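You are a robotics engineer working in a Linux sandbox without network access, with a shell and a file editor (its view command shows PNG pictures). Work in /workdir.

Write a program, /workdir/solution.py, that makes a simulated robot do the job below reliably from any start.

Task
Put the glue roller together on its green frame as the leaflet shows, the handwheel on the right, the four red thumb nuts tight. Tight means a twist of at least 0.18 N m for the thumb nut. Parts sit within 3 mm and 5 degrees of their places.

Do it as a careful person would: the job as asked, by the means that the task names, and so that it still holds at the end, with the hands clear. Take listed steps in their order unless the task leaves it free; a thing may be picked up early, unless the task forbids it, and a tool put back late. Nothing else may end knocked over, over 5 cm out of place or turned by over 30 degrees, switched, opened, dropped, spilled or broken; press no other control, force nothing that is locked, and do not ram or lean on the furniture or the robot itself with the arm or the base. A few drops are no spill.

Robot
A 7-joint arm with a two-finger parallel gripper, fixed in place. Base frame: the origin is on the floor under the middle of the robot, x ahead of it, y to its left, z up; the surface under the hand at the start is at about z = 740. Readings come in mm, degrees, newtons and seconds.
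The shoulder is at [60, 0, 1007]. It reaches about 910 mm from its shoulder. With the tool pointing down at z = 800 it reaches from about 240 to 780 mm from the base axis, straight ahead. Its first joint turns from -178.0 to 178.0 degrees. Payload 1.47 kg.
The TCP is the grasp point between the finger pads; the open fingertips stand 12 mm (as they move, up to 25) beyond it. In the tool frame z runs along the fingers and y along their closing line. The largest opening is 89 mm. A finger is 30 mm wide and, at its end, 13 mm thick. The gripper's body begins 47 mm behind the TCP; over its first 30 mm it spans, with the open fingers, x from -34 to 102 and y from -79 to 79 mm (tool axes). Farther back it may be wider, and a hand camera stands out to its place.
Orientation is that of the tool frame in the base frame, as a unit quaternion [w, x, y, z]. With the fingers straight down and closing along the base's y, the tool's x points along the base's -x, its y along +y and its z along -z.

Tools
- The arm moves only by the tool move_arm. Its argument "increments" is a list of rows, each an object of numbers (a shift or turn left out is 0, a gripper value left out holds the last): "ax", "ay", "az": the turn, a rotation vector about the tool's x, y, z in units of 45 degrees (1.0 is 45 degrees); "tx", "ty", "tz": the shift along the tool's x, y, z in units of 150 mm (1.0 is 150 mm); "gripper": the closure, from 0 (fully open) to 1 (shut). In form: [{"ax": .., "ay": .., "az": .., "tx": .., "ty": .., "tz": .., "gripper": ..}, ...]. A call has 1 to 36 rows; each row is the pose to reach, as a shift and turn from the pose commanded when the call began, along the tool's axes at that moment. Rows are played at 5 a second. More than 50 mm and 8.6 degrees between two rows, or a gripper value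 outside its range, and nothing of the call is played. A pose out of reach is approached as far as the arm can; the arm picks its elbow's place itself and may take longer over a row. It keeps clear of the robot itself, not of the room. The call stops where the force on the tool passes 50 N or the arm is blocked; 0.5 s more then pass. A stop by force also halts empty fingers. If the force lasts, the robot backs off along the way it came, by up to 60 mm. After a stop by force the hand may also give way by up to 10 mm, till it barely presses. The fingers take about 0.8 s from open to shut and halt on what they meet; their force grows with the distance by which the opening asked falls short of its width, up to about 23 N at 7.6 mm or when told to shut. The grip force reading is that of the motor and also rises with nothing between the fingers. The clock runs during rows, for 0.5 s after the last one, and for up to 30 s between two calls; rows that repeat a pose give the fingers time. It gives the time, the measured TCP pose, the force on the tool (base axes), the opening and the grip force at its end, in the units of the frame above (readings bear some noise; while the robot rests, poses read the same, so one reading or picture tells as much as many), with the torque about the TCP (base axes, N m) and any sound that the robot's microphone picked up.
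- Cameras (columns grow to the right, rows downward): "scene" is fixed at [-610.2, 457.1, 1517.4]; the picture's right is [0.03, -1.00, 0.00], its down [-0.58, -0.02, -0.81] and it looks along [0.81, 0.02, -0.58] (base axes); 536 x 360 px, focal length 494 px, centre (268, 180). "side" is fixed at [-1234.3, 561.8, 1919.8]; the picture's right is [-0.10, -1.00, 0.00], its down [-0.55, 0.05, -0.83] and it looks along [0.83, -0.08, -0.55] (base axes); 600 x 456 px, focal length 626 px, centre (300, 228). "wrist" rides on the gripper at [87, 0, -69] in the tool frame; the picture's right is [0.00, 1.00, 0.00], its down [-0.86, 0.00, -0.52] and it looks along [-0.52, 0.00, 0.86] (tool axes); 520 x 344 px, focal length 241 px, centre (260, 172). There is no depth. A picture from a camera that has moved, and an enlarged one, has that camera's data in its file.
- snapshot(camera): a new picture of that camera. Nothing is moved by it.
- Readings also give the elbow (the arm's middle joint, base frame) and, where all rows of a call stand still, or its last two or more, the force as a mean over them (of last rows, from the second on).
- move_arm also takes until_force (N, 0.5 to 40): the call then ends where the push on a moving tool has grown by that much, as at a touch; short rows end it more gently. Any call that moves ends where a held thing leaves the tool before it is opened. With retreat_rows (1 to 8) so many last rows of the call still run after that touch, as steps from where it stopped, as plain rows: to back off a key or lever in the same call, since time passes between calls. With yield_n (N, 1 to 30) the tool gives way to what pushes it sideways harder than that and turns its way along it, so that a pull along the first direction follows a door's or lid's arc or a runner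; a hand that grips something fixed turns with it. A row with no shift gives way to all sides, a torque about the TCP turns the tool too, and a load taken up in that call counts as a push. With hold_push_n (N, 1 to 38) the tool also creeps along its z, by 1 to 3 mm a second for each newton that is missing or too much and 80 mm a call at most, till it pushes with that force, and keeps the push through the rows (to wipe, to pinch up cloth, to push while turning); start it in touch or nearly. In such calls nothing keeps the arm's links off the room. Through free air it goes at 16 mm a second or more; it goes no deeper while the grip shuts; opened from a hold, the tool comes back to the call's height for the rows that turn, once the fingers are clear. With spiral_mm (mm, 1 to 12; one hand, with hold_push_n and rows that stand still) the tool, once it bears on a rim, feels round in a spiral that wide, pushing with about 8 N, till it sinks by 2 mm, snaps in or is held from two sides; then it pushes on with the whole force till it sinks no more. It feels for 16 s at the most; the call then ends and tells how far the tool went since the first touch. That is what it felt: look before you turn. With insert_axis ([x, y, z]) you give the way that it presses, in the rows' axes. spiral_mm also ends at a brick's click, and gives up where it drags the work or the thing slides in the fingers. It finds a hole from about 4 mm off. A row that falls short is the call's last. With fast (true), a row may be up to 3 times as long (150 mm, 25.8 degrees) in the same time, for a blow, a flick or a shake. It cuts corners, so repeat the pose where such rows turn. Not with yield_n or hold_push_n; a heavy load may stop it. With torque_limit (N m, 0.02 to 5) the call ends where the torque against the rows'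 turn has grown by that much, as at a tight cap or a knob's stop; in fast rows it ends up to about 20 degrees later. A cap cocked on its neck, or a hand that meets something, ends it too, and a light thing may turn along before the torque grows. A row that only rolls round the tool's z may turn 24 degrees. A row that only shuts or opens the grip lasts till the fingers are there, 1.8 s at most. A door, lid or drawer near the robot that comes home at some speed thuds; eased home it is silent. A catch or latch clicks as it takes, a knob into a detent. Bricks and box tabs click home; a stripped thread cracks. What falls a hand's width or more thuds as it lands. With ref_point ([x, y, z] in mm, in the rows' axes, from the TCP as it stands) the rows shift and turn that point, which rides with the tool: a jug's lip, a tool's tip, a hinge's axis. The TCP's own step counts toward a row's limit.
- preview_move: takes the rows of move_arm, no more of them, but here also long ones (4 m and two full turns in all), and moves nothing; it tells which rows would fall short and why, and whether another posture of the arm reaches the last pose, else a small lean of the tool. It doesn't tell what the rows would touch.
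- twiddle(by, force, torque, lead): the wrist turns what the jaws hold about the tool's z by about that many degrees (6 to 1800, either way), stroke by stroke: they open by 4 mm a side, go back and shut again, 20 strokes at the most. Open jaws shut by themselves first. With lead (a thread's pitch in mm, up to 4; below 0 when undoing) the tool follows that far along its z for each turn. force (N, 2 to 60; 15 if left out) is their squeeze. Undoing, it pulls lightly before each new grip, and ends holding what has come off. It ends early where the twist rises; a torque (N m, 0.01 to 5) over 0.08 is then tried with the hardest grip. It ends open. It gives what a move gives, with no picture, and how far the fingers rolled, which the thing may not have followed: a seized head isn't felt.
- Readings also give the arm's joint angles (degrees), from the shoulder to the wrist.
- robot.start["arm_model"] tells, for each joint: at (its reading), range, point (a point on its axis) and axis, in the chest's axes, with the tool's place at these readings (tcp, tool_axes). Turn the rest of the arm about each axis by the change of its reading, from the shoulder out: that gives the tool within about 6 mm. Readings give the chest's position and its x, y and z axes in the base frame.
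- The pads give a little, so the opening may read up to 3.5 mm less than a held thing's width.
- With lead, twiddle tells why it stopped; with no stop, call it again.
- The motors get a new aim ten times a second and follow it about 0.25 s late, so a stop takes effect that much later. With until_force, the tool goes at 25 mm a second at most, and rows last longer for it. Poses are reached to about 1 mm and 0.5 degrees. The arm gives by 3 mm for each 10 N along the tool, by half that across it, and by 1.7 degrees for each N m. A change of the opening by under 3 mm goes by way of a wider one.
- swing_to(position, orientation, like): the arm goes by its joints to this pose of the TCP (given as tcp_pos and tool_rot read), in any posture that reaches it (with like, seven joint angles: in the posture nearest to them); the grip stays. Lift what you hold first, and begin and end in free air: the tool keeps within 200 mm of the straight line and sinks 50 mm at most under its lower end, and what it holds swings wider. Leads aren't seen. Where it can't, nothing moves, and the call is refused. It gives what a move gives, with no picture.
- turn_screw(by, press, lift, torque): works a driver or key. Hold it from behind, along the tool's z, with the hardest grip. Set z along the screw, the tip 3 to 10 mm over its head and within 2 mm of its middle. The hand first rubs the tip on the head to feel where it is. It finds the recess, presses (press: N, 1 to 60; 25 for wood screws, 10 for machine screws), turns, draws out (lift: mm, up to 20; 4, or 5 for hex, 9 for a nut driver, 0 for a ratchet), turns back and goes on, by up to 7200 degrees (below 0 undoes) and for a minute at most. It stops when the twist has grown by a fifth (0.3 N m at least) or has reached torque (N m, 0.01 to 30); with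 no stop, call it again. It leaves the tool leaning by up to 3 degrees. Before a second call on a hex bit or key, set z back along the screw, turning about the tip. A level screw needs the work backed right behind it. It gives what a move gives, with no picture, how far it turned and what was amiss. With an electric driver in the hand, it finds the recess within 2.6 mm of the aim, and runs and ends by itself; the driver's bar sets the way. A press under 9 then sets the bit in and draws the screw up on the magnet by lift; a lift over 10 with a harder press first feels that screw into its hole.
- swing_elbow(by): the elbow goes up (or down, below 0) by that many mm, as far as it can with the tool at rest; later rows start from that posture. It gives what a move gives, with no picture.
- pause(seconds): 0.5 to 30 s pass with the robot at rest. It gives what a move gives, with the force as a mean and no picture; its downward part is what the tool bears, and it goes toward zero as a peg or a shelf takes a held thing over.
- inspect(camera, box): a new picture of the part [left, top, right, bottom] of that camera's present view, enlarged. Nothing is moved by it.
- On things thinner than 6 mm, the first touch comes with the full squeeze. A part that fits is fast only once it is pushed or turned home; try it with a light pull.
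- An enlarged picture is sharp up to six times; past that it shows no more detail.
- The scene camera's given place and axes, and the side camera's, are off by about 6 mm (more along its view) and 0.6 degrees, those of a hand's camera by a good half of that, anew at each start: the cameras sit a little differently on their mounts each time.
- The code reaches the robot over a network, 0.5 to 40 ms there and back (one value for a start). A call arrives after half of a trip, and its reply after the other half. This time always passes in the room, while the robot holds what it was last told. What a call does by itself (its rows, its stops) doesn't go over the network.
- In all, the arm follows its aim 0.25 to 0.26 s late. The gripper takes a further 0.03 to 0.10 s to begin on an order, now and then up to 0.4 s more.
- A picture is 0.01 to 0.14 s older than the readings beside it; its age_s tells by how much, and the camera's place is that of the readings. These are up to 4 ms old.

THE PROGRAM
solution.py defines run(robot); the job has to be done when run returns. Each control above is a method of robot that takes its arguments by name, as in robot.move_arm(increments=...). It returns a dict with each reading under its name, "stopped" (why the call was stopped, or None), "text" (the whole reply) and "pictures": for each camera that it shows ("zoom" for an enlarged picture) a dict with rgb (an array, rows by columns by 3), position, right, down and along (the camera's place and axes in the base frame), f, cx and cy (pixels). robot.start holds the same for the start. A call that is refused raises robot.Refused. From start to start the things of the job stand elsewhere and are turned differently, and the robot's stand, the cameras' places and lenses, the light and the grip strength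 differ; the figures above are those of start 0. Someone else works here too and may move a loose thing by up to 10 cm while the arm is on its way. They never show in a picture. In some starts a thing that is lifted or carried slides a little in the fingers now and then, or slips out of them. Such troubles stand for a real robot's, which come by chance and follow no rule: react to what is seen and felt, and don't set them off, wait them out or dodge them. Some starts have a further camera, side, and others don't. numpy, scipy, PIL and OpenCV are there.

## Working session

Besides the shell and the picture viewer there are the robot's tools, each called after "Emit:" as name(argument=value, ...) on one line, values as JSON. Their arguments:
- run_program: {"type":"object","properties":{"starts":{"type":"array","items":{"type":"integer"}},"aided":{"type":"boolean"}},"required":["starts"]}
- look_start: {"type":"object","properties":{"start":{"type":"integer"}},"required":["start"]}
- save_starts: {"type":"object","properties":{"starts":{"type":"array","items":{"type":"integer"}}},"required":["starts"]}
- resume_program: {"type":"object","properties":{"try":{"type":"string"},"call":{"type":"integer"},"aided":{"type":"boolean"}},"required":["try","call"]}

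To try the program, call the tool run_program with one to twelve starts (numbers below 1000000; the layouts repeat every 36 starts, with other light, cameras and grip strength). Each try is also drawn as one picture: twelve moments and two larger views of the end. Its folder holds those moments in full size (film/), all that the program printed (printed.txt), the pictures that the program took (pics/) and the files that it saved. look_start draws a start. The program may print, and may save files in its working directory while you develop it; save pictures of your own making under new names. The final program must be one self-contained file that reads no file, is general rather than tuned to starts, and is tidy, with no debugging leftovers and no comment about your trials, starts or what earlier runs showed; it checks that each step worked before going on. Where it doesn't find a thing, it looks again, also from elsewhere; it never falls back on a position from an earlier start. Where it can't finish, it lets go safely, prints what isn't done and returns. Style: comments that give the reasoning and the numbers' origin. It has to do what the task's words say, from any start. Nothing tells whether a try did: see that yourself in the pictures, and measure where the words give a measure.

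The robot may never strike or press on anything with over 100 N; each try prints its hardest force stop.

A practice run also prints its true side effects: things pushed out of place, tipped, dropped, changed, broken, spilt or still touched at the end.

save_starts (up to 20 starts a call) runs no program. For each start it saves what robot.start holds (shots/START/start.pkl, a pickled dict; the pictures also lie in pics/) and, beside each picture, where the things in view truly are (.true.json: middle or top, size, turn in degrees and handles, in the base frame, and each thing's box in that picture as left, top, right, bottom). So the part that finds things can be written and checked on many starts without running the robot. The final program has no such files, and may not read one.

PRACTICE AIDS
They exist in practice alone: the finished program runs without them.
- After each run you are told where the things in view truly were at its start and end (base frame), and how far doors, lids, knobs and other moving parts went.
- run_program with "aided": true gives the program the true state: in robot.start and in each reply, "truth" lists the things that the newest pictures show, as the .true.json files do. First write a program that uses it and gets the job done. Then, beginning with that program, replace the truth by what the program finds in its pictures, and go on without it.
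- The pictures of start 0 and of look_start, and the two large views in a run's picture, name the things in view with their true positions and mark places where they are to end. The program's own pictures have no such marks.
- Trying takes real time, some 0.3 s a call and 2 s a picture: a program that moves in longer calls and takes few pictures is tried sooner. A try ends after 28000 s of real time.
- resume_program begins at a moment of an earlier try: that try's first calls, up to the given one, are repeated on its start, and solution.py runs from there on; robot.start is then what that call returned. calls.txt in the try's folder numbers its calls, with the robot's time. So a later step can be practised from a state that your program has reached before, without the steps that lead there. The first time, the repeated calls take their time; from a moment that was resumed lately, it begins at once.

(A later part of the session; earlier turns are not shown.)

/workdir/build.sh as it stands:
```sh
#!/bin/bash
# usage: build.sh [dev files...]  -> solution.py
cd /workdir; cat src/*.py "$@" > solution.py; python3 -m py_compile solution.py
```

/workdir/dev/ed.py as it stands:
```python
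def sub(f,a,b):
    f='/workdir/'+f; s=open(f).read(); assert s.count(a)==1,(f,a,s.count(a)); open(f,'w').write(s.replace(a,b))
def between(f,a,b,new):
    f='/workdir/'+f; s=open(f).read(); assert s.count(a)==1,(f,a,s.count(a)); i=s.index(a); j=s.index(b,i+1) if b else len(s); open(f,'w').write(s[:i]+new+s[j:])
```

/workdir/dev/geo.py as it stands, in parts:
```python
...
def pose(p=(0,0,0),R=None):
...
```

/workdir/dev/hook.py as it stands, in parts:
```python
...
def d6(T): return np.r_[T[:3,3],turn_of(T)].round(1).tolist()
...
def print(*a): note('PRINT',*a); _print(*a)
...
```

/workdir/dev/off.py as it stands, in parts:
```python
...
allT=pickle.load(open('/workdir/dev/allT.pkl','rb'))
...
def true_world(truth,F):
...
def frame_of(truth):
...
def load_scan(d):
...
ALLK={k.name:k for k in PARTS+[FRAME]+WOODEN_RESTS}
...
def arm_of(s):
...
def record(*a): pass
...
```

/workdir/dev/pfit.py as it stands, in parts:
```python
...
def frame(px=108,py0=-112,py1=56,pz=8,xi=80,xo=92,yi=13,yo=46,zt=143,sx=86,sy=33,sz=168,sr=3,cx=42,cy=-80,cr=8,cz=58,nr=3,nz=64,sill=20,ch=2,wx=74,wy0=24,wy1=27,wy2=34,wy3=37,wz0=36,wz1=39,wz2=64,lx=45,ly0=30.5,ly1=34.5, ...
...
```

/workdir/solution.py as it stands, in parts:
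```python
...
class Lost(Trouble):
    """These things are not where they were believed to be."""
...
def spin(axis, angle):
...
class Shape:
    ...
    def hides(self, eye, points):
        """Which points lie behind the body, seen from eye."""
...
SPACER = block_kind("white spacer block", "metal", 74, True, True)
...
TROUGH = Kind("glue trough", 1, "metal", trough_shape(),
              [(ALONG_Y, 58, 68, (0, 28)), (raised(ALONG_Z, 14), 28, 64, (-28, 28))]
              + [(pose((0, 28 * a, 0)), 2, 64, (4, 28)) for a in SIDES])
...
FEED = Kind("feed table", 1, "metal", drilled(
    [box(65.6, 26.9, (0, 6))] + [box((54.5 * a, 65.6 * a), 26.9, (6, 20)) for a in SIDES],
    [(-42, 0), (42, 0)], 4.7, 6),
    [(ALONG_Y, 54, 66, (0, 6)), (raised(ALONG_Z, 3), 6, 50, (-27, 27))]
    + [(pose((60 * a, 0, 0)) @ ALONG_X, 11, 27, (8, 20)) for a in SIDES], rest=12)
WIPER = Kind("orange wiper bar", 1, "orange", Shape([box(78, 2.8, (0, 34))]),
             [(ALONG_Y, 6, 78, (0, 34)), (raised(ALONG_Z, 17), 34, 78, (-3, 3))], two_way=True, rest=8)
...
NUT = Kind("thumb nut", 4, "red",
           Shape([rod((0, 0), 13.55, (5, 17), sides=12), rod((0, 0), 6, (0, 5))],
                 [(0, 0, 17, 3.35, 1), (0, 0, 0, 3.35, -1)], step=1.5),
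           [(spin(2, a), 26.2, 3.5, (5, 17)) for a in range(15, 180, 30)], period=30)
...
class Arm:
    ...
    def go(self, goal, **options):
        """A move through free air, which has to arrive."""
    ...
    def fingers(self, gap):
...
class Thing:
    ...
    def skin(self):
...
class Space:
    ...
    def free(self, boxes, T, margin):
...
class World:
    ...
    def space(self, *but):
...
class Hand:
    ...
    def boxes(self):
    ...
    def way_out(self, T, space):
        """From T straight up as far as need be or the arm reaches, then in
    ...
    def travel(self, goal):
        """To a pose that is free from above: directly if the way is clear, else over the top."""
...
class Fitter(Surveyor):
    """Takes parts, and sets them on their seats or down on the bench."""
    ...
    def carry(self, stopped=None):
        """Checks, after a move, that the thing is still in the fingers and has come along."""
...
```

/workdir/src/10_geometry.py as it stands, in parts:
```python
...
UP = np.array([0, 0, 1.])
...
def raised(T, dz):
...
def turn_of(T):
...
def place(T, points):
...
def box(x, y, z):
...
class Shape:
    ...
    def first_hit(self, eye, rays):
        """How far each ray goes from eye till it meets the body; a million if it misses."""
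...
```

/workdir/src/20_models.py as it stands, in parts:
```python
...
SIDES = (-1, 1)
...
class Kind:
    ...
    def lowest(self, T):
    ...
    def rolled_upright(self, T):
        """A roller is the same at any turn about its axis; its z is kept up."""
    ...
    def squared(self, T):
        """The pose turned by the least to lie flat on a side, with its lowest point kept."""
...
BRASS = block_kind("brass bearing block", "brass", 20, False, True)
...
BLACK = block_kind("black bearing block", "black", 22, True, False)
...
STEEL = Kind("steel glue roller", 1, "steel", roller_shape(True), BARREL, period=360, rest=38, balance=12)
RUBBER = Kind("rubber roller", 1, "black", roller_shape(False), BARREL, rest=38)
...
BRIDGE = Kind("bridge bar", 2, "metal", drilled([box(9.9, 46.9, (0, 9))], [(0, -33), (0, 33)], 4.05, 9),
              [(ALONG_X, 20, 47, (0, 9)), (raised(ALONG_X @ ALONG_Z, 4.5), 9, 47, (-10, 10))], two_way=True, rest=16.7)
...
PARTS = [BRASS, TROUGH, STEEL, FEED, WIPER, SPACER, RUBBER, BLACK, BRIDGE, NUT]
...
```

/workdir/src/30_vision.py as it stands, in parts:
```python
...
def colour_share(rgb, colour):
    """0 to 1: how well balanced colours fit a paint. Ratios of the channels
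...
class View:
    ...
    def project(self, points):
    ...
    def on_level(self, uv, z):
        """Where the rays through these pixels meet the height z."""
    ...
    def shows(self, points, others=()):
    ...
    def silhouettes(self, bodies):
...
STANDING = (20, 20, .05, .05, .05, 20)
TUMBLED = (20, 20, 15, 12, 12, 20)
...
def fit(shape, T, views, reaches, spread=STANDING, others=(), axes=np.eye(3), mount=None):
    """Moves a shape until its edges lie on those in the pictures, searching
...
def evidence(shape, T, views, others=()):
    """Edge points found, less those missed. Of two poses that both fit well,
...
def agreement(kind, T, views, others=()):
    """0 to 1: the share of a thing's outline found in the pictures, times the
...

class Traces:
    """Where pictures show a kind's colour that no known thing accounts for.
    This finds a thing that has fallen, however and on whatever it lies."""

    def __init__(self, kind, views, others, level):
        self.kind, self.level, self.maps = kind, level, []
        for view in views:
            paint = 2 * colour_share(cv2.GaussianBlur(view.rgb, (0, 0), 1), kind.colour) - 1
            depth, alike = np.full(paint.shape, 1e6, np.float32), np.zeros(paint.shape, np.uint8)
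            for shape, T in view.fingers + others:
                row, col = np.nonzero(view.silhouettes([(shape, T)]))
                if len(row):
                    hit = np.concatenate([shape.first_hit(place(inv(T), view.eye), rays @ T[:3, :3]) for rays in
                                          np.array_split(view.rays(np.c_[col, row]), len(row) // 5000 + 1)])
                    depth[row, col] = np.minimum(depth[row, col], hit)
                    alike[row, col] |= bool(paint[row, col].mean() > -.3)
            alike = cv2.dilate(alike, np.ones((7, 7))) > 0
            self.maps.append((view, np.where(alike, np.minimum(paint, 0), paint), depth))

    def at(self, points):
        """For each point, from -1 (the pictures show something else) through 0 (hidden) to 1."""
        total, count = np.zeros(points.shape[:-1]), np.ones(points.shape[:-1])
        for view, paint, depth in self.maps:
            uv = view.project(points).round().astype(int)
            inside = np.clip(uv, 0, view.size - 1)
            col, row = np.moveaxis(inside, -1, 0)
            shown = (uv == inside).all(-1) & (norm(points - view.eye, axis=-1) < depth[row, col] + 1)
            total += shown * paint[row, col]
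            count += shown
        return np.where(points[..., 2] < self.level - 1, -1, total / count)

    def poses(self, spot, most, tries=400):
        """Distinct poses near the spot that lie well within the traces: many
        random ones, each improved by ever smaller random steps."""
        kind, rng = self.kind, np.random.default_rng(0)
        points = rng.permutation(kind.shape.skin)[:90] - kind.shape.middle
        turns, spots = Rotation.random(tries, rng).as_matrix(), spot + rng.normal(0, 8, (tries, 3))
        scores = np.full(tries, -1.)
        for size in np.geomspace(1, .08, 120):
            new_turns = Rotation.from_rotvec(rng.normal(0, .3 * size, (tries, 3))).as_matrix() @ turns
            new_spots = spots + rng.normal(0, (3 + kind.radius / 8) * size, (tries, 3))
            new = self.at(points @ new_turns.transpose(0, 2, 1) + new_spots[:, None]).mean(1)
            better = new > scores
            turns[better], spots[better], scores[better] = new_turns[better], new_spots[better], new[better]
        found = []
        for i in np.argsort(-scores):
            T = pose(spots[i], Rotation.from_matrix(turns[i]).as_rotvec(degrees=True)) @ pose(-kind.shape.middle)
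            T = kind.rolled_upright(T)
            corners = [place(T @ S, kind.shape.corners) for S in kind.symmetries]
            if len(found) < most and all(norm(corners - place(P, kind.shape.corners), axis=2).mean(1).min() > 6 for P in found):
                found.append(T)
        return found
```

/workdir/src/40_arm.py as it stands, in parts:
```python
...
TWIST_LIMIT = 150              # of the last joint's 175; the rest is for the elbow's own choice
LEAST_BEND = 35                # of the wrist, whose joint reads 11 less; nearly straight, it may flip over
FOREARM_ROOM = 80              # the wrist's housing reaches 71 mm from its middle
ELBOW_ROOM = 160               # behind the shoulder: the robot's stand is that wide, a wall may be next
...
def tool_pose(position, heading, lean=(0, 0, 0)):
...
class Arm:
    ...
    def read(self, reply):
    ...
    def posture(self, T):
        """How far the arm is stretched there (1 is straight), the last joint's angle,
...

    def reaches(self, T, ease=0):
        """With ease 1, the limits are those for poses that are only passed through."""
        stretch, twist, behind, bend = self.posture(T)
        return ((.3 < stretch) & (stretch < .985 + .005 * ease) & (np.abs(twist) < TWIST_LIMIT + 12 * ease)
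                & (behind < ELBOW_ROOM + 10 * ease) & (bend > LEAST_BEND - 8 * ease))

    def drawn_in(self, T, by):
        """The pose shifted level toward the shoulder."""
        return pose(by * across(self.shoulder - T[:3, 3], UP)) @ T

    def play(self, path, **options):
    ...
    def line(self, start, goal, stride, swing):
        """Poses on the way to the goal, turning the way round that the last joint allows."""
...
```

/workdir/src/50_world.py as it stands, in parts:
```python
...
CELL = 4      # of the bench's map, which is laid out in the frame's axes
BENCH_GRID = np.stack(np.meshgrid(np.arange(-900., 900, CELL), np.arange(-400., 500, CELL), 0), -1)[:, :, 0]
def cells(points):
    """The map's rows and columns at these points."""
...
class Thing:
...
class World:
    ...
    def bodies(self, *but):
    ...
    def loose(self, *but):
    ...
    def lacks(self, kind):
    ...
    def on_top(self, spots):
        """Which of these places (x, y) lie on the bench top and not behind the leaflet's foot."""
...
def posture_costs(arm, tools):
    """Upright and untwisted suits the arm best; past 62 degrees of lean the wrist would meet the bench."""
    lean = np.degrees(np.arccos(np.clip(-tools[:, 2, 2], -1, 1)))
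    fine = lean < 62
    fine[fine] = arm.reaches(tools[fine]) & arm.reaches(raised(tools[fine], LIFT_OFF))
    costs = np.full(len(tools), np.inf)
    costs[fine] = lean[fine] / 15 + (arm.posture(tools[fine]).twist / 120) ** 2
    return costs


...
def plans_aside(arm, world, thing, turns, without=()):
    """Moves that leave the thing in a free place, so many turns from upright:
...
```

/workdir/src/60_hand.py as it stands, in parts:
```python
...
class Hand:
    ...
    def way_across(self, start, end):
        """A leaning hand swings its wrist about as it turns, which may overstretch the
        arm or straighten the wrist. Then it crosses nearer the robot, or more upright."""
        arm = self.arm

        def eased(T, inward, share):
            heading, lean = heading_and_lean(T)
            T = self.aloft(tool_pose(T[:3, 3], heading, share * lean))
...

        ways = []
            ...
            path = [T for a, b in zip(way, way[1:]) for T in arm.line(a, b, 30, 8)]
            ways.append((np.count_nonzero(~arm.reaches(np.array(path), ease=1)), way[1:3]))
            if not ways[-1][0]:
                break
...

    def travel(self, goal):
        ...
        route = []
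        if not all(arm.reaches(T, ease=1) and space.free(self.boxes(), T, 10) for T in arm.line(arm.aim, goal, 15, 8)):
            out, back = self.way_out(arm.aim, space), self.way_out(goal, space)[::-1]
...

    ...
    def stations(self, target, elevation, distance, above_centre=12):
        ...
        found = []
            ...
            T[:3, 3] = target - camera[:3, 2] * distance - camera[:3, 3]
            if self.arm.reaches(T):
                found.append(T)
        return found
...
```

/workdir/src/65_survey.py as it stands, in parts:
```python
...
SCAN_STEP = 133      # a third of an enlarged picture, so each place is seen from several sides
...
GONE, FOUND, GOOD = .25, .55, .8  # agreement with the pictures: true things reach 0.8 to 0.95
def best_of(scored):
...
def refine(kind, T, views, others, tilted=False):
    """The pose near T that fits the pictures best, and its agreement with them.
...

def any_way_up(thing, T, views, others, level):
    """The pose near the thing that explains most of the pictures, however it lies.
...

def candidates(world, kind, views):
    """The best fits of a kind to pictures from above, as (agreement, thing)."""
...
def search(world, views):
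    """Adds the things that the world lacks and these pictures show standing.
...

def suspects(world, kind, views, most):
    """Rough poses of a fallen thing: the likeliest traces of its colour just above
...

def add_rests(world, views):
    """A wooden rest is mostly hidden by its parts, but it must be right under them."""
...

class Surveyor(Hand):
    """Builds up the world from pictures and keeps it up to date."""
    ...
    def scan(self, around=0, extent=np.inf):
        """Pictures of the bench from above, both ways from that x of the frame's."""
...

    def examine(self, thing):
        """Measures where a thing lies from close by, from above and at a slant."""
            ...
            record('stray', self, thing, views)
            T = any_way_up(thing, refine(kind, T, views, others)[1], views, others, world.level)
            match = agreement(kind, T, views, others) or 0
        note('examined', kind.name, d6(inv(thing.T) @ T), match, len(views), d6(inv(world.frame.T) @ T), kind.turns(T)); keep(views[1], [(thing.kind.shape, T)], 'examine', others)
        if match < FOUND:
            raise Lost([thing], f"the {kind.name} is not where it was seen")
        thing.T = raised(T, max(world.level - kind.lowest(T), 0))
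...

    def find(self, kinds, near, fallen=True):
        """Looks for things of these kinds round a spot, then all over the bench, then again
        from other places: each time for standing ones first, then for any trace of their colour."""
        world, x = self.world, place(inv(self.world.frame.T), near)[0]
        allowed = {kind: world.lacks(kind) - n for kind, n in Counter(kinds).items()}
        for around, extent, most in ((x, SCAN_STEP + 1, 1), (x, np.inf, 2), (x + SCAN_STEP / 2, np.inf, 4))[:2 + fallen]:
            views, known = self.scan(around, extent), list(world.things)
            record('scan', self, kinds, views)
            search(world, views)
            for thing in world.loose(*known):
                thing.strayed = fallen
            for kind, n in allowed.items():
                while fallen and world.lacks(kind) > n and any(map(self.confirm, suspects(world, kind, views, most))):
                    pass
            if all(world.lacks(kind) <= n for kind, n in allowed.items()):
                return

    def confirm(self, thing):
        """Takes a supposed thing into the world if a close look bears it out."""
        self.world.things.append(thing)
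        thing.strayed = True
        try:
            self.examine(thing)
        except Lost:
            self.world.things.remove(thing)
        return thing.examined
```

```bash
cd /workdir && cat > /tmp/t2.py <<'E'
exec(open('/workdir/dev/off.py').read())
arm=arm_of(98)
A=tool_pose((677.47,27.87,859.3),224.97,(0,56.59,0)); B=tool_pose((571.89,495.98,1007.87),0,(0,-15.8,0))
print(np.round(arm.posture(np.array([A]+arm.line(A,B,30,8))).bend))
LEAST_BEND=0
for s,kind in ((12,BRASS),(17,BLACK),(27,BLACK)):
    arm=arm_of(s); F=frame_of(allT[s]); W=true_world(allT[s],F)
    for t in W.loose():
        if t.kind is kind:
          for LEAST_BEND in (0,15,20,25,30):
            p=next(plans_aside(arm,W,t,0),None)
            if p: T=t.T@p.grip.T; print(s,LEAST_BEND,place(inv(F),t.middle)[:2].round(),round(p.cost),np.round(arm.posture(T),2),np.round(arm.posture(raised(T,85)),2))
E
python3 /tmp/t2.py | awk '!seen[$1 $3 $4 $5 $6 $7 $8 $9]++'
```

```text
[42. 44. 46. 49. 52. 56. 59. 63. 66. 70. 73. 76. 80. 83. 85. 88. 90. 92. 94. 95. 96. 96. 96. 95. 93. 91. 88.]
12 0 [ -32. -144.] 4 [   0.5    56.62 -145.87   33.2 ] [  0.52  56.62 -76.88  49.  ]
12 0 [ 57. 228.] 12 [   0.82   -7.5  -262.89   11.79] [   0.75   15.07 -226.74   10.34]
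17 0 [220. 235.] 10 [   0.83    5.75 -262.05   12.77] [   0.75   23.83 -226.09   11.36]
17 15 [220. 235.] 10 [   0.76   19.62 -250.89   16.03] [   0.76   15.79 -214.89   25.23]
17 20 [220. 235.] 16 [   0.8    12.22 -248.58   32.61] [   0.8    11.12 -217.05   42.3 ]
17 0 [262.  92.] 3 [   0.75  -62.04 -220.05   51.67] [   0.76  -62.04 -184.18   62.72]
27 0 [ -33. -130.] 5 [   0.47   25.66 -133.52   31.33] [  0.49  25.66 -58.61  48.2 ]
27 0 [232. -23.] 3 [   0.58  -63.93 -166.46   38.55] [   0.59  -63.93 -109.19   52.54]
```

```bash
cd /workdir && cat > /tmp/e6.py <<'E'
exec(open('dev/ed.py').read())
f='src/40_arm.py'
sub(f,'LEAST_BEND = 35                # of the wrist, whose joint reads 11 less; nearly straight, it may flip over','LEAST_BEND = 26                # of the wrist, whose joint reads 11 less; nearly straight, it may flip over')
between(f,'    def reaches(self','    def drawn_in','''    def reaches(self, T, ease=0):
        """With ease 1, the limits are those for poses that are only passed through."""
        stretch, twist, behind, bend = self.posture(T)
        return ((.3 < stretch) & (stretch < .985 + .005 * ease) & (np.abs(twist) < TWIST_LIMIT + 12 * ease)
                & (behind < ELBOW_ROOM + 10 * ease) & (bend > 10))

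    def turns_freely(self, T):
        return self.reaches(T, ease=1) & (self.posture(T).bend > LEAST_BEND)

''')
f='src/50_world.py'
sub(f,'''    costs[fine] = lean[fine] / 15 + (arm.posture(tools[fine]).twist / 120) ** 2
''','''    _, twist, _, bend = arm.posture(tools[fine])
    costs[fine] = lean[fine] / 15 + (twist / 120) ** 2 + np.maximum(LEAST_BEND - bend, 0)
''')
sub(f,'"""Upright and untwisted suits the arm best;','"""Upright, untwisted and well bent suits the wrist best;')
sub(f,'lean the wrist would meet the bench','lean it would meet the bench')
f='src/60_hand.py'
sub(f,'~arm.reaches(np.array(path), ease=1)','~arm.turns_freely(np.array(path))')
sub(f,'all(arm.reaches(T, ease=1) and space','all(arm.turns_freely(T) and space')
sub(f,'            if self.arm.reaches(T):\n                found','            if self.arm.reaches(T) and self.arm.turns_freely(T):\n                found')
E
python3 /tmp/e6.py; (timeout 560 python3 dev/ptest.py "range(0,18)" > /tmp/o1 2>&1 & timeout 560 python3 dev/ptest.py "range(18,36)" > /tmp/o2 2>&1; wait); cat /tmp/o1 /tmp/o2 > /tmp/o3; cut -c1-260 /tmp/o3 | sed 's/  */ /g' | grep -i "fail\|loop\|rror"; wc -l /tmp/o3; grep -o "park" /tmp/o3 | wc -l
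```

```text
36 /tmp/o3
42
```

```bash
cd /workdir && cat dev/stest.py | head -20; cat > dev/sutest.py <<'E'
exec(open('/workdir/dev/off.py').read())
note=lambda *a:None
for d in sys.argv[1:]:
    W,views=load_scan(d); t0=time.time(); search(W,views); add_rests(W,views); out=[]
    print(d,'lacks',[k.name for k in PARTS if W.lacks(k)],round(time.time()-t0))
    for kind in PARTS:
        l=[t for t in W.loose() if t.kind is kind]
        if not l: continue
        th=l[0]; W.things.remove(th); t0=time.time()
        ds=[round(norm(s.middle-th.middle)) for s in suspects(W,kind,views,3)]
        W.things.append(th); out.append(f'{kind.name[:5]}{ds}')
    print('  ',*out,round(time.time()-t0),flush=True)
E
(timeout 570 python3 dev/sutest.py runs/019_start{38,44} > /tmp/o1 2>&1 & timeout 570 python3 dev/sutest.py runs/019_start{58,61} > /tmp/o2 2>&1; wait); cat /tmp/o1 /tmp/o2
```

```text
exec(open('/workdir/dev/off.py').read())
import re
for d in sys.argv[1:]:
    s=int(re.search(r'start(\d+)',d).group(1))%36
    W,views=load_scan(d); t=time.time(); search(W,views); add_rests(W,views); t=time.time()-t
    F=W.frame.T; out=[]; used=set()
    for tr in allT[s]:
        if tr['name'] not in KINDS: continue
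        k=KINDS[tr['name']]; c=[x for x in W.things if x.kind is k]
        if not c: out.append('MISSING '+k.name); continue
        x=min(c,key=lambda x:norm(x.middle-tr['centre'])); used.add(id(x)); e=x.middle-tr['centre']; a=(bearing(x.T[:,0])-tr['yaw']+k.period/2)%k.period-k.period/2
        if norm(e)>2.5 or abs(a)>4 or x.match<.75: out.append(f"{k.name[:6]} e{e.round(1)} a{a:.0f} m{x.match:.2f} tilt{np.degrees(np.arccos(abs(x.T[2,2]))):.0f}")
    ex=[f"{x.kind.name[:6]}{place(inv(F),x.middle).round()[:2]} {getattr(x,'match',0):.2f}" for x in W.things if id(x) not in used]
    print(d,s,f'{t:.0f}s',len(W.things),'|',' | '.join(out),'\n     extra:',' '.join(ex))
runs/019_start38 lacks [] 64
   brass[10] glue [61, 725, 292] steel[685, 310, 298] feed [37, 40, 281] orang[] white[1, 421, 296] rubbe[348, 352, 363] black[664, 687, 692] bridg[303, 386, 647] thumb[5] 12
runs/019_start44 lacks [] 58
   brass[17] glue [60, 365, 246] steel[293, 299, 281] feed [9, 415, 713] orang[] white[3, 308, 559] rubbe[347, 360, 351] black[1191, 1172, 1185] bridg[381, 815, 763] thumb[5] 9
runs/019_start58 lacks [] 74
   brass[6] glue [59, 260, 374] steel[330, 276, 298] feed [61, 816, 780] orang[] white[2, 767, 798] rubbe[372, 389, 381] black[919, 970, 9] bridg[844, 931, 660] thumb[5, 120] 14
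runs/019_start61 lacks [] 52
   brass[7] glue [58, 219, 290] steel[288, 313, 265] feed [43, 990, 500] orang[] white[1, 612, 495] rubbe[222, 347, 388] black[4, 386, 396] bridg[774, 411, 656] thumb[5] 9
```

```bash
cd /workdir && cat > /tmp/t3.py <<'E'
exec(open('/workdir/dev/off.py').read())
import os
d=sys.argv[1]; W,views=load_scan(d); c='/tmp/w_'+d[-2:]+'.pkl'
if os.path.exists(c): W.things=[Thing(ALLK[k],T) for k,T in pickle.load(open(c,'rb'))]
else: search(W,views); add_rests(W,views); pickle.dump([(t.kind.name,t.T) for t in W.things],open(c,'wb'))
ims=[]
for kind in (STEEL,RUBBER,BLACK,BRIDGE):
    th=[t for t in W.loose() if t.kind is kind][0]; W.things.remove(th)
    tr=Traces(kind,views,W.bodies(),W.level); G=BENCH_GRID[55:175,65:385]
    f=np.max([tr.at(place(W.frame.T,G+z*UP)) for z in (4,12,20,28)],0)
    im=cv2.cvtColor(cv2.resize(((f+1)*127).astype('uint8'),None,fx=2.5,fy=2.5),cv2.COLOR_GRAY2BGR)
    p=(place(inv(W.frame.T),th.middle)[:2]-G[0,0,:2])/4*2.5; cv2.circle(im,tuple(p.astype(int)),25,(0,0,255)); ims.append(im[::-1])
    W.things.append(th)
cv2.imwrite('/workdir/pics/m.png',np.vstack([np.hstack(ims[:2]),np.hstack(ims[2:])]))
E
mkdir -p pics; python3 /tmp/t3.py runs/019_start38
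```

```text
(no output)
```

View /workdir/pics/m.png

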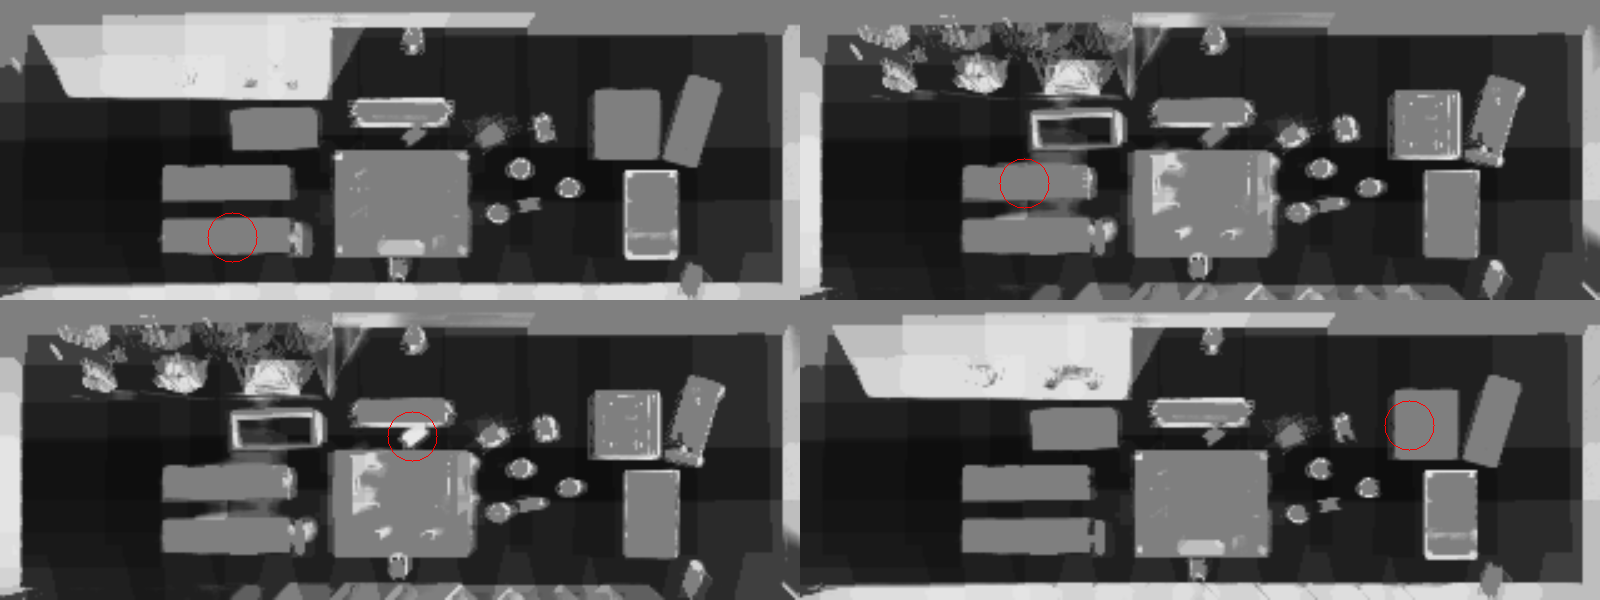

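```bash
cd /workdir && cat > /tmp/e7.py <<'E'
exec(open('dev/ed.py').read())
s=open('src/30_vision.py').read(); open('src/30_vision.py','w').write(s[:s.index('class Traces')])
f='src/65_survey.py'
between(f,'def any_way_up(','def candidates(','')
between(f,'def suspects(','def add_rests','')
sub(f,'class Surveyor(Hand):','''class Traces:
    """Where pictures show a kind's colour that nothing known accounts for.
    This finds a thing that has fallen, however and on whatever it lies."""

    def __init__(self, world, kind, views, but=None):
        self.world, self.kind, self.others, self.maps = world, kind, world.bodies(but), []
        greys = ("metal", "steel", "black")
        colours = greys if kind.colour in greys else (kind.colour,)
        for view in views:
            pixels = np.dstack(np.meshgrid(*map(np.arange, view.size)))
            depth = np.full(pixels.shape[:2], 1e6, np.float32)
            for shape, T in view.fingers + self.others:
                covered = view.silhouettes([(shape, T)]) > 0
                if covered.any():
                    rays = np.array_split(view.rays(pixels[covered]) @ T[:3, :3], covered.sum() // 5000 + 1)
                    hits = np.concatenate([shape.first_hit(place(inv(T), view.eye), some_rays) for some_rays in rays])
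                    depth[covered] = np.minimum(depth[covered], hits)
            # Against a thing of like colour, the leaflet or the floor, the colour proves nothing.
            doubtful = view.silhouettes([t.body for t in world.things if t is not but and t.kind.colour in colours])
            doubtful |= (depth > 1e5) & ~world.on_top(view.on_level(pixels, world.level).reshape(-1, 3)).reshape(depth.shape)
            paint = 2 * colour_share(cv2.GaussianBlur(view.rgb, (0, 0), 1), kind.colour) - 1
            self.maps.append((view, np.minimum(paint, 1 - cv2.dilate(doubtful, np.ones((7, 7)))), depth))

    def at(self, points, maps):
        """For each point, from -1 (the pictures show something else) through 0 (hidden) to 1."""
        total, count = np.zeros(points.shape[:-1]), np.ones(points.shape[:-1])
        for view, paint, depth in maps:
            uv = view.project(points).round().astype(int)
            inside = np.clip(uv, 0, view.size - 1)
            col, row = np.moveaxis(inside, -1, 0)
            shown = (uv == inside).all(-1) & (norm(points - view.eye, axis=-1) < depth[row, col] + 1)
            total += shown * paint[row, col]
            count += shown
        return np.where(points[..., 2] < self.world.level - 1, -1, total / count)

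    def spots(self, most):
        """The strongest traces just above the bench or whatever stands on it."""
        world, grid = self.world, BENCH_GRID.reshape(-1, 3)
        F, heights = world.frame.T, np.zeros(BENCH_GRID.shape[:2])
        points = place(inv(F), np.vstack([t.skin for t in [world.frame] + world.things]))
        np.maximum.at(heights, cells(points), points[:, 2])
        levels = np.arange(4, heights.max() + 30, 8)
        i, k = np.nonzero(world.on_top(place(F, grid))[:, None] & (levels < maximum_filter(heights, 9).reshape(-1, 1) + 30))
        points = place(F, grid[i] + levels[k, None] * UP)
        field = np.zeros((len(grid), len(levels)), np.float32)
        field[i, k] = np.maximum(self.at(points, self.maps), 0)
        blur = (3 + np.median(self.kind.shape.high - self.kind.shape.low) / 6) / CELL
        scores = gaussian_filter(field.reshape(*heights.shape, -1), (blur, blur, .5)).reshape(field.shape)[i, k]
        found = []
        while len(found) < most and scores.max() > .06:
            found.append(points[scores.argmax()])
            scores[norm((points - found[-1])[:, :2], axis=1) < self.kind.radius + 15] = 0
        return found

    def rough_poses(self, spot, maps, most):
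        """Distinct poses near the spot that lie well within the traces: many
        random ones, each improved by ever smaller random steps."""
        kind, rng, tries = self.kind, np.random.default_rng(0), 12 * most
        points = rng.permutation(kind.shape.skin)[:90] - kind.shape.middle
        turns, spots = Rotation.random(tries, rng).as_matrix(), spot + rng.normal(0, 8, (tries, 3))
        scores = np.full(tries, -1.)
        for size in np.geomspace(1, .08, 150):
            new_turns = Rotation.from_rotvec(rng.normal(0, .3 * size, (tries, 3))).as_matrix() @ turns
            new_spots = spots + rng.normal(0, (3 + kind.radius / 8) * size, (tries, 3))
            new = self.at(points @ new_turns.transpose(0, 2, 1) + new_spots[:, None], maps).mean(1)
            better = new > scores
            turns[better], spots[better], scores[better] = new_turns[better], new_spots[better], new[better]
        found = []
        for i in np.argsort(-scores):
            T = pose(spots[i], Rotation.from_matrix(turns[i]).as_rotvec(degrees=True)) @ pose(-kind.shape.middle)
            T = kind.rolled_upright(T)
            alike = np.array([place(T @ S, kind.shape.corners) for S in kind.symmetries])
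            if all(norm(alike - place(P, kind.shape.corners), axis=2).mean(1).min() > 6 for P in found):
                found.append(T)
        return found[:most]

    def best_pose(self, spot, most, believed=None, benefit=1):
        """The pose near the spot that explains most of the pictures, and its agreement with
        them. Lying flat on the bench has the benefit of the doubt, and so has a believed pose."""
        kind, shape, others, level = self.kind, self.kind.shape, self.others, self.world.level
        maps = sorted((m for m in self.maps if m[0].shows(spot[None])[0]), key=lambda m: norm(m[0].eye - spot))[:4]
        views = [m[0] for m in maps]
        poses = [] if believed is None else [(believed, benefit)]
        for start in self.rough_poses(spot, maps, most):
            T = kind.rolled_upright(fit(shape, start, views, (8, 6, 5, 4, 3, 2, 1.5, 1, 1), TUMBLED, others))
            poses.append((T, 1))
            flat = kind.squared(T)
            if norm(turn_of(inv(T) @ flat)) < 15 and abs(kind.lowest(T) - level) < 5:
                flat = raised(flat, level - kind.lowest(flat))
                poses.append((fit(shape, flat, views, (4, 3, 2, 1.5, 1, 1), STANDING, others), 1.05))
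        scored = []
        for T, weight in poses:
            match = agreement(kind, T, views, others) or 0
            scored.append((weight * max(evidence(shape, T, views, others), 1) * match, (match, T)))
        return best_of(scored)[1]


class Surveyor(Hand):''')
sub(f,'''            T = any_way_up(thing, refine(kind, T, views, others)[1], views, others, world.level)
            match = agreement(kind, T, views, others) or 0
''','''            match, T = Traces(world, kind, views, thing).best_pose(
                thing.middle, 30, refine(kind, T, views, others)[1], 1.05 if thing.strayed else 1.25)
''')
sub(f,'''            for kind, n in allowed.items():
                while fallen and world.lacks(kind) > n and any(map(self.confirm, suspects(world, kind, views, most))):
                    pass
''','''            for kind, n in allowed.items():
                if fallen and world.lacks(kind) > n:
                    traces = Traces(world, kind, views)
                    suspects = sorted((traces.best_pose(spot, 8) for spot in traces.spots(6)), key=lambda s: -s[0])
                    note('suspects', [(round(m, 2), d6(inv(world.frame.T) @ T)[:3]) for m, T in suspects])
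                    for match, T in suspects[:most]:
                        if match > .6 / most and world.lacks(kind) > n:
                            self.confirm(Thing(kind, T))
''')
sub(f,'((x, SCAN_STEP + 1, 1), (x, np.inf, 2), (x + SCAN_STEP / 2, np.inf, 4))','((x, SCAN_STEP + 1, 2), (x, np.inf, 3), (x + SCAN_STEP / 2, np.inf, 6))')
sub(f,'''            self.world.things.remove(thing)
        return thing.examined
''','''            self.world.things.remove(thing)
''')
sub('dev/sutest.py','ds=[round(norm(s.middle-th.middle)) for s in suspects(W,kind,views,3)]','tr=Traces(W,kind,views); ds=[(round(float(m),2),round(norm(place(T,kind.shape.middle)-th.middle))) for m,T in sorted((tr.best_pose(p,8) for p in tr.spots(6)),key=lambda s:-s[0])[:2]]')
sub('dev/sutest.py',"search(W,views); add_rests(W,views); out=[]","""out=[]; c='/tmp/w_'+d[-2:]+'.pkl'; import os
    if os.path.exists(c): W.things=[Thing(ALLK[k],T) for k,T in pickle.load(open(c,'rb'))]
    else: search(W,views); add_rests(W,views); pickle.dump([(t.kind.name,t.T) for t in W.things],open(c,'wb'))""")
E
python3 /tmp/e7.py; (timeout 570 python3 dev/sutest.py runs/019_start{38,44} > /tmp/o1 2>&1 & timeout 570 python3 dev/sutest.py runs/019_start{58,61} > /tmp/o2 2>&1; wait); cat /tmp/o1 /tmp/o2
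```

```text
runs/019_start38 lacks [] 0
   brass[(0.77, 9), (0.44, 119)] glue [(0.85, 139), (0.74, 27)] steel[(0.92, 1), (0.65, 1)] feed [(0.78, 718), (0.57, 500)] orang[(0.9, 13), (0.9, 8)] white[(0.9, 0), (0.67, 356)] rubbe[(0.54, 29), (0.4, 213)] black[(0.35, 652), (0.33, 665)] bridg[(0.89, 0), (0.87, 0)] thumb[(0.66, 7)] 11
runs/019_start44 lacks [] 63
   brass[(0.82, 22)] glue [(0.88, 75), (0.76, 120)] steel[(0.92, 1), (0.65, 4)] feed [(0.81, 559), (0.68, 484)] orang[(0.93, 1), (0.89, 13)] white[(0.95, 0), (0.73, 319)] rubbe[(0.55, 71), (0.2, 365)] black[(0.35, 1132), (0.35, 1136)] bridg[(0.87, 678), (0.83, 395)] thumb[(0.82, 3)] 8
runs/019_start58 lacks [] 71
   brass[(0.74, 5)] glue [(0.73, 96), (0.67, 76)] steel[(0.9, 0), (0.63, 4)] feed [(0.8, 482), (0.57, 259)] orang[(0.95, 1), (0.94, 1)] white[(0.97, 0), (0.67, 161)] rubbe[(0.55, 56), (0.39, 212)] black[(0.94, 0), (0.57, 192)] bridg[(0.91, 0), (0.81, 4)] thumb[(0.79, 3)] 8
runs/019_start61 lacks [] 60
   brass[(0.79, 4)] glue [(0.83, 33), (0.8, 172)] steel[(0.91, 1), (0.73, 6)] feed [(0.93, 0), (0.92, 0)] orang[(0.84, 41), (0.8, 13)] white[(0.97, 0), (0.72, 158)] rubbe[(0.96, 1), (0.65, 32)] black[(0.95, 0), (0.75, 232)] bridg[(0.91, 0), (0.87, 1)] thumb[(0.82, 2)] 5
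```

```bash
cd /workdir && cat > /tmp/e8.py <<'E'
exec(open('dev/ed.py').read())
f='src/65_survey.py'
between(f,'''        self.world, self.kind, self.others, self.maps = world''','    def at(self, points, maps)','''        self.world, self.kind, self.others, self.maps = world, kind, world.bodies(but), []
        known = [t for t in [world.frame] + world.things if t is not but]
        for view in views:
            rgb, pixels = cv2.GaussianBlur(view.rgb, (0, 0), 1), np.dstack(np.meshgrid(*map(np.arange, view.size)))
            depth = np.full(pixels.shape[:2], 1e6, np.float32)
            for shape, T in view.fingers + self.others:
                covered = view.silhouettes([(shape, T)]) > 0
                if covered.any():
                    rays = np.array_split(view.rays(pixels[covered]) @ T[:3, :3], covered.sum() // 5000 + 1)
                    hits = np.concatenate([shape.first_hit(place(inv(T), view.eye), some_rays) for some_rays in rays])
                    depth[covered] = np.minimum(depth[covered], hits)
            # A colour proves nothing where a known thing, the leaflet or the floor may have it.
            on_top = world.on_top(view.on_level(pixels, world.level).reshape(-1, 3)).reshape(depth.shape)
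            explained = np.where(on_top, colour_share(rgb, "bench"), depth > 1e5).astype(np.float32)
            for colour in {t.kind.colour for t in known}:
                covered = view.silhouettes([t.body for t in known if t.kind.colour == colour])
                explained = np.maximum(explained, covered * colour_share(rgb, colour))
            share = colour_share(rgb, kind.colour)
            self.maps.append((view, share * (2 - cv2.dilate(explained, np.ones((5, 5)))) - 1, depth))

''')
sub(f,'''        points = rng.permutation(kind.shape.skin)[:90] - kind.shape.middle
''','''        points = rng.permutation(kind.shape.skin)[:70] - kind.shape.middle
        # The colour should fill the thing, and end a little way outside its box.
        half = (kind.shape.high - kind.shape.low) / 2 + 6
        outside = rng.uniform(-1, 1, (70, 3))
        outside[np.arange(70), np.arange(70) % 3] = rng.choice(SIDES, 70)
        points, weights = np.vstack([points, outside * half]), np.repeat([1 / 70, -.7 / 70], 70)
''')
sub(f,'''new_spots[:, None], maps).mean(1)''','''new_spots[:, None], maps) @ weights''')
sub(f,'scores = np.full(tries, -1.)','scores = np.full(tries, -2.)')
sub(f,'(8, 6, 5, 4, 3, 2, 1.5, 1, 1), TUMBLED, others))','(10, 8, 8, 6, 5, 4, 3, 2, 1.5, 1, 1), TUMBLED, others))')
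sub(f,'''        return best_of(scored)[1]
''','''        return best_of(scored)
''')
sub(f,'''match, (match, T)))''','''match, T))''')
sub(f,'''        """The pose near the spot that explains most of the pictures, and its agreement with
        them. Lying''','''        """How much of the pictures the best pose near the spot explains, and that pose.
        Lying''')
sub(f,'''            match, T = Traces(world, kind, views, thing).best_pose(
                thing.middle, 30, refine(kind, T, views, others)[1], 1.05 if thing.strayed else 1.25)
''','''            _, T = Traces(world, kind, views, thing).best_pose(
                thing.middle, 30, refine(kind, T, views, others)[1], 1.05 if thing.strayed else 1.25)
            match = agreement(kind, T, views, others) or 0
''')
sub('dev/sutest.py','(round(float(m),2),','(round(float(m)),')
sub('dev/sutest.py','round(time.time()-t0),flush','flush')
sub('dev/sutest.py',"out.append(f'{kind.name[:5]}{ds}')","out.append(f'{kind.name[:5]}{ds}{time.time()-t0:.0f}s'.replace(' ',''))")
E
python3 /tmp/e8.py; (timeout 570 python3 dev/sutest.py runs/019_start{38,44} > /tmp/o1 2>&1 & timeout 570 python3 dev/sutest.py runs/019_start{58,61} > /tmp/o2 2>&1; wait); cat /tmp/o1 /tmp/o2
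```

```text
/workdir/src/30_vision.py:249: RuntimeWarning: Mean of empty slice.
  shown.append(view.shows(place(T, skin[~shape.hides(eye, skin)]), others).mean())
numpy/_core/_methods.py:144: RuntimeWarning: invalid value encountered in scalar divide
  ret = ret.dtype.type(ret / rcount)
runs/019_start38 lacks [] 0
   brass[(178,6)]17s glue[(1253,0),(104,113)]27s steel[(668,1),(377,1)]26s feed[(860,1),(720,1)]26s orang[(443,24),(271,15)]17s white[(870,0),(214,376)]33s rubbe[(658,2),(0,396)]22s black[(530,0),(0,717)]31s bridg[(519,0),(141,677)]23s thumb[(44,13)]15s
runs/019_start44 lacks [] 0
   brass[(329,3)]19s glue[(1209,0),(331,25)]23s steel[(675,1),(431,1)]25s feed[(1033,0),(183,511)]24s orang[(489,2),(260,4)]15s white[(764,0),(463,431)]27s rubbe[(593,1),(125,14)]22s black[(100,0),(0,1203)]23s bridg[(471,0),(137,574)]22s thumb[(74,4)]6s
runs/019_start58 lacks [] 0
   brass[(736,0)]17s glue[(704,0),(213,13)]27s steel[(620,0),(159,0)]27s feed[(1017,0),(794,0)]26s orang[(424,16),(322,22)]15s white[(644,0),(490,348)]25s rubbe[(588,1),(33,373)]25s black[(601,0),(0,918)]25s bridg[(596,0),(510,0)]28s thumb[(68,3)]14s
runs/019_start61 lacks [] 0
   brass[(377,0)]15s glue[(615,0),(441,91)]25s steel[(547,1),(154,10)]23s feed[(835,0),(818,0)]28s orang[(502,1),(362,15)]14s white[(683,0),(338,382)]30s rubbe[(695,1)]12s black[(577,0),(88,607)]24s bridg[(611,0),(509,1)]24s thumb[(92,5)]8s
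```

```bash
cd /workdir && cat > /tmp/e9.py <<'E'
exec(open('dev/ed.py').read())
sub('src/30_vision.py','''        shown.append(view.shows(place(T, skin[~shape.hides(eye, skin)]), others).mean())
''','''        front = skin[~shape.hides(eye, skin)]
        shown.append(view.shows(place(T, front), others).sum() / max(len(front), 1))
''')
f='src/65_survey.py'
between(f,'    def find(self',None,'''    def find(self, kinds, near, fallen=True):
        """Looks for things of these kinds round a spot, then all over the bench, then again
        from other places: each time for standing ones first, then for any trace of their colour."""
        world, x = self.world, place(inv(self.world.frame.T), near)[0]
        allowed = {kind: world.lacks(kind) - n for kind, n in Counter(kinds).items()}
        rounds = (x, SCAN_STEP + 1, 1, GOOD - .1), (x, np.inf, 2, GOOD - .1), (x + SCAN_STEP / 2, np.inf, 4, FOUND)
        for around, extent, looks, least in rounds[:2 + fallen]:
            views, known = self.scan(around, extent), list(world.things)
            record('scan', self, kinds, views)
            search(world, views)
            for thing in world.loose(*known) if fallen else ():
                self.confirm(thing, least)
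            for kind, n in allowed.items():
                if fallen and world.lacks(kind) > n:
                    traces = Traces(world, kind, views)
                    suspects = sorted((traces.best_pose(spot, 8) for spot in traces.spots(6)), key=lambda s: -s[0])
                    note('suspects', [(round(m), d6(inv(world.frame.T) @ T)[:3]) for m, T in suspects])
                    for _, T in suspects[:looks]:
                        if world.lacks(kind) > n:
                            world.things.append(Thing(kind, T))
                            self.confirm(world.things[-1], least)
            if all(world.lacks(kind) <= n for kind, n in allowed.items()):
                return

    def confirm(self, thing, least):
        """Keeps a supposed thing in the world only if a close look bears it out."""
        thing.strayed = True
        try:
            self.examine(thing, least)
        except Lost:
            self.world.things.remove(thing)


''')
sub(f,'def examine(self, thing):','def examine(self, thing, least=FOUND):')
sub(f,'''        if match < FOUND:
            raise Lost([thing], f"the {kind.name} is not where''','''        if match < least:
            raise Lost([thing], f"the {kind.name} is not where''')
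E
python3 /tmp/e9.py; cat > dev/drop.py <<'E'

# dev only: let go of things on purpose, to practise recovery
_take=Fitter.take; DROPS=Counter()
def _take2(self,plan):
    _take(self,plan)
    if not hasattr(self,'rng'): self.rng=np.random.default_rng(int(abs(self.robot.start['tcp_pos'][0]*10)))
    k=plan.thing.kind; rng=self.rng
    p={BRASS:.35,TROUGH:.4,STEEL:.3,FEED:.4,WIPER:.6,SPACER:.3,RUBBER:.3,BLACK:.3,BRIDGE:.3,NUT:.25}[k]
    if DROPS[k]>=1 or rng.random()>p: return
    DROPS[k]+=1; mode=rng.choice(['lift','lift','top','mid'])
    if k.rolls or k is FEED: mode='lift'
    if mode!='lift':
        T=self.way_out(self.arm.aim,self.world.space(self.held))[1]
        self.travel(T)
        if mode=='mid':
            P=pose((plan.goal-T)[:3,3]*[1,1,0]*rng.uniform(.2,.5))@T
            if self.arm.reaches(P) and self.world.space(self.held).free(self.boxes(),P,10): self.arm.go(P)
    self.arm.go(self.arm.aim@spin(1,rng.uniform(-7,7))@spin(0,rng.uniform(-5,5)))
    note('DROP',k.name,mode,d6(inv(self.world.frame.T)@self.arm.at@self.hold))
    self.arm.fingers(self.width+12); self.arm.fingers(0); self.carry()
Fitter.take=_take2
E
./build.sh dev/hook.py dev/drop.py; python3 -m pyflakes solution.py 2>&1 | head
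```

```text
python3.13: No module named pyflakes
```

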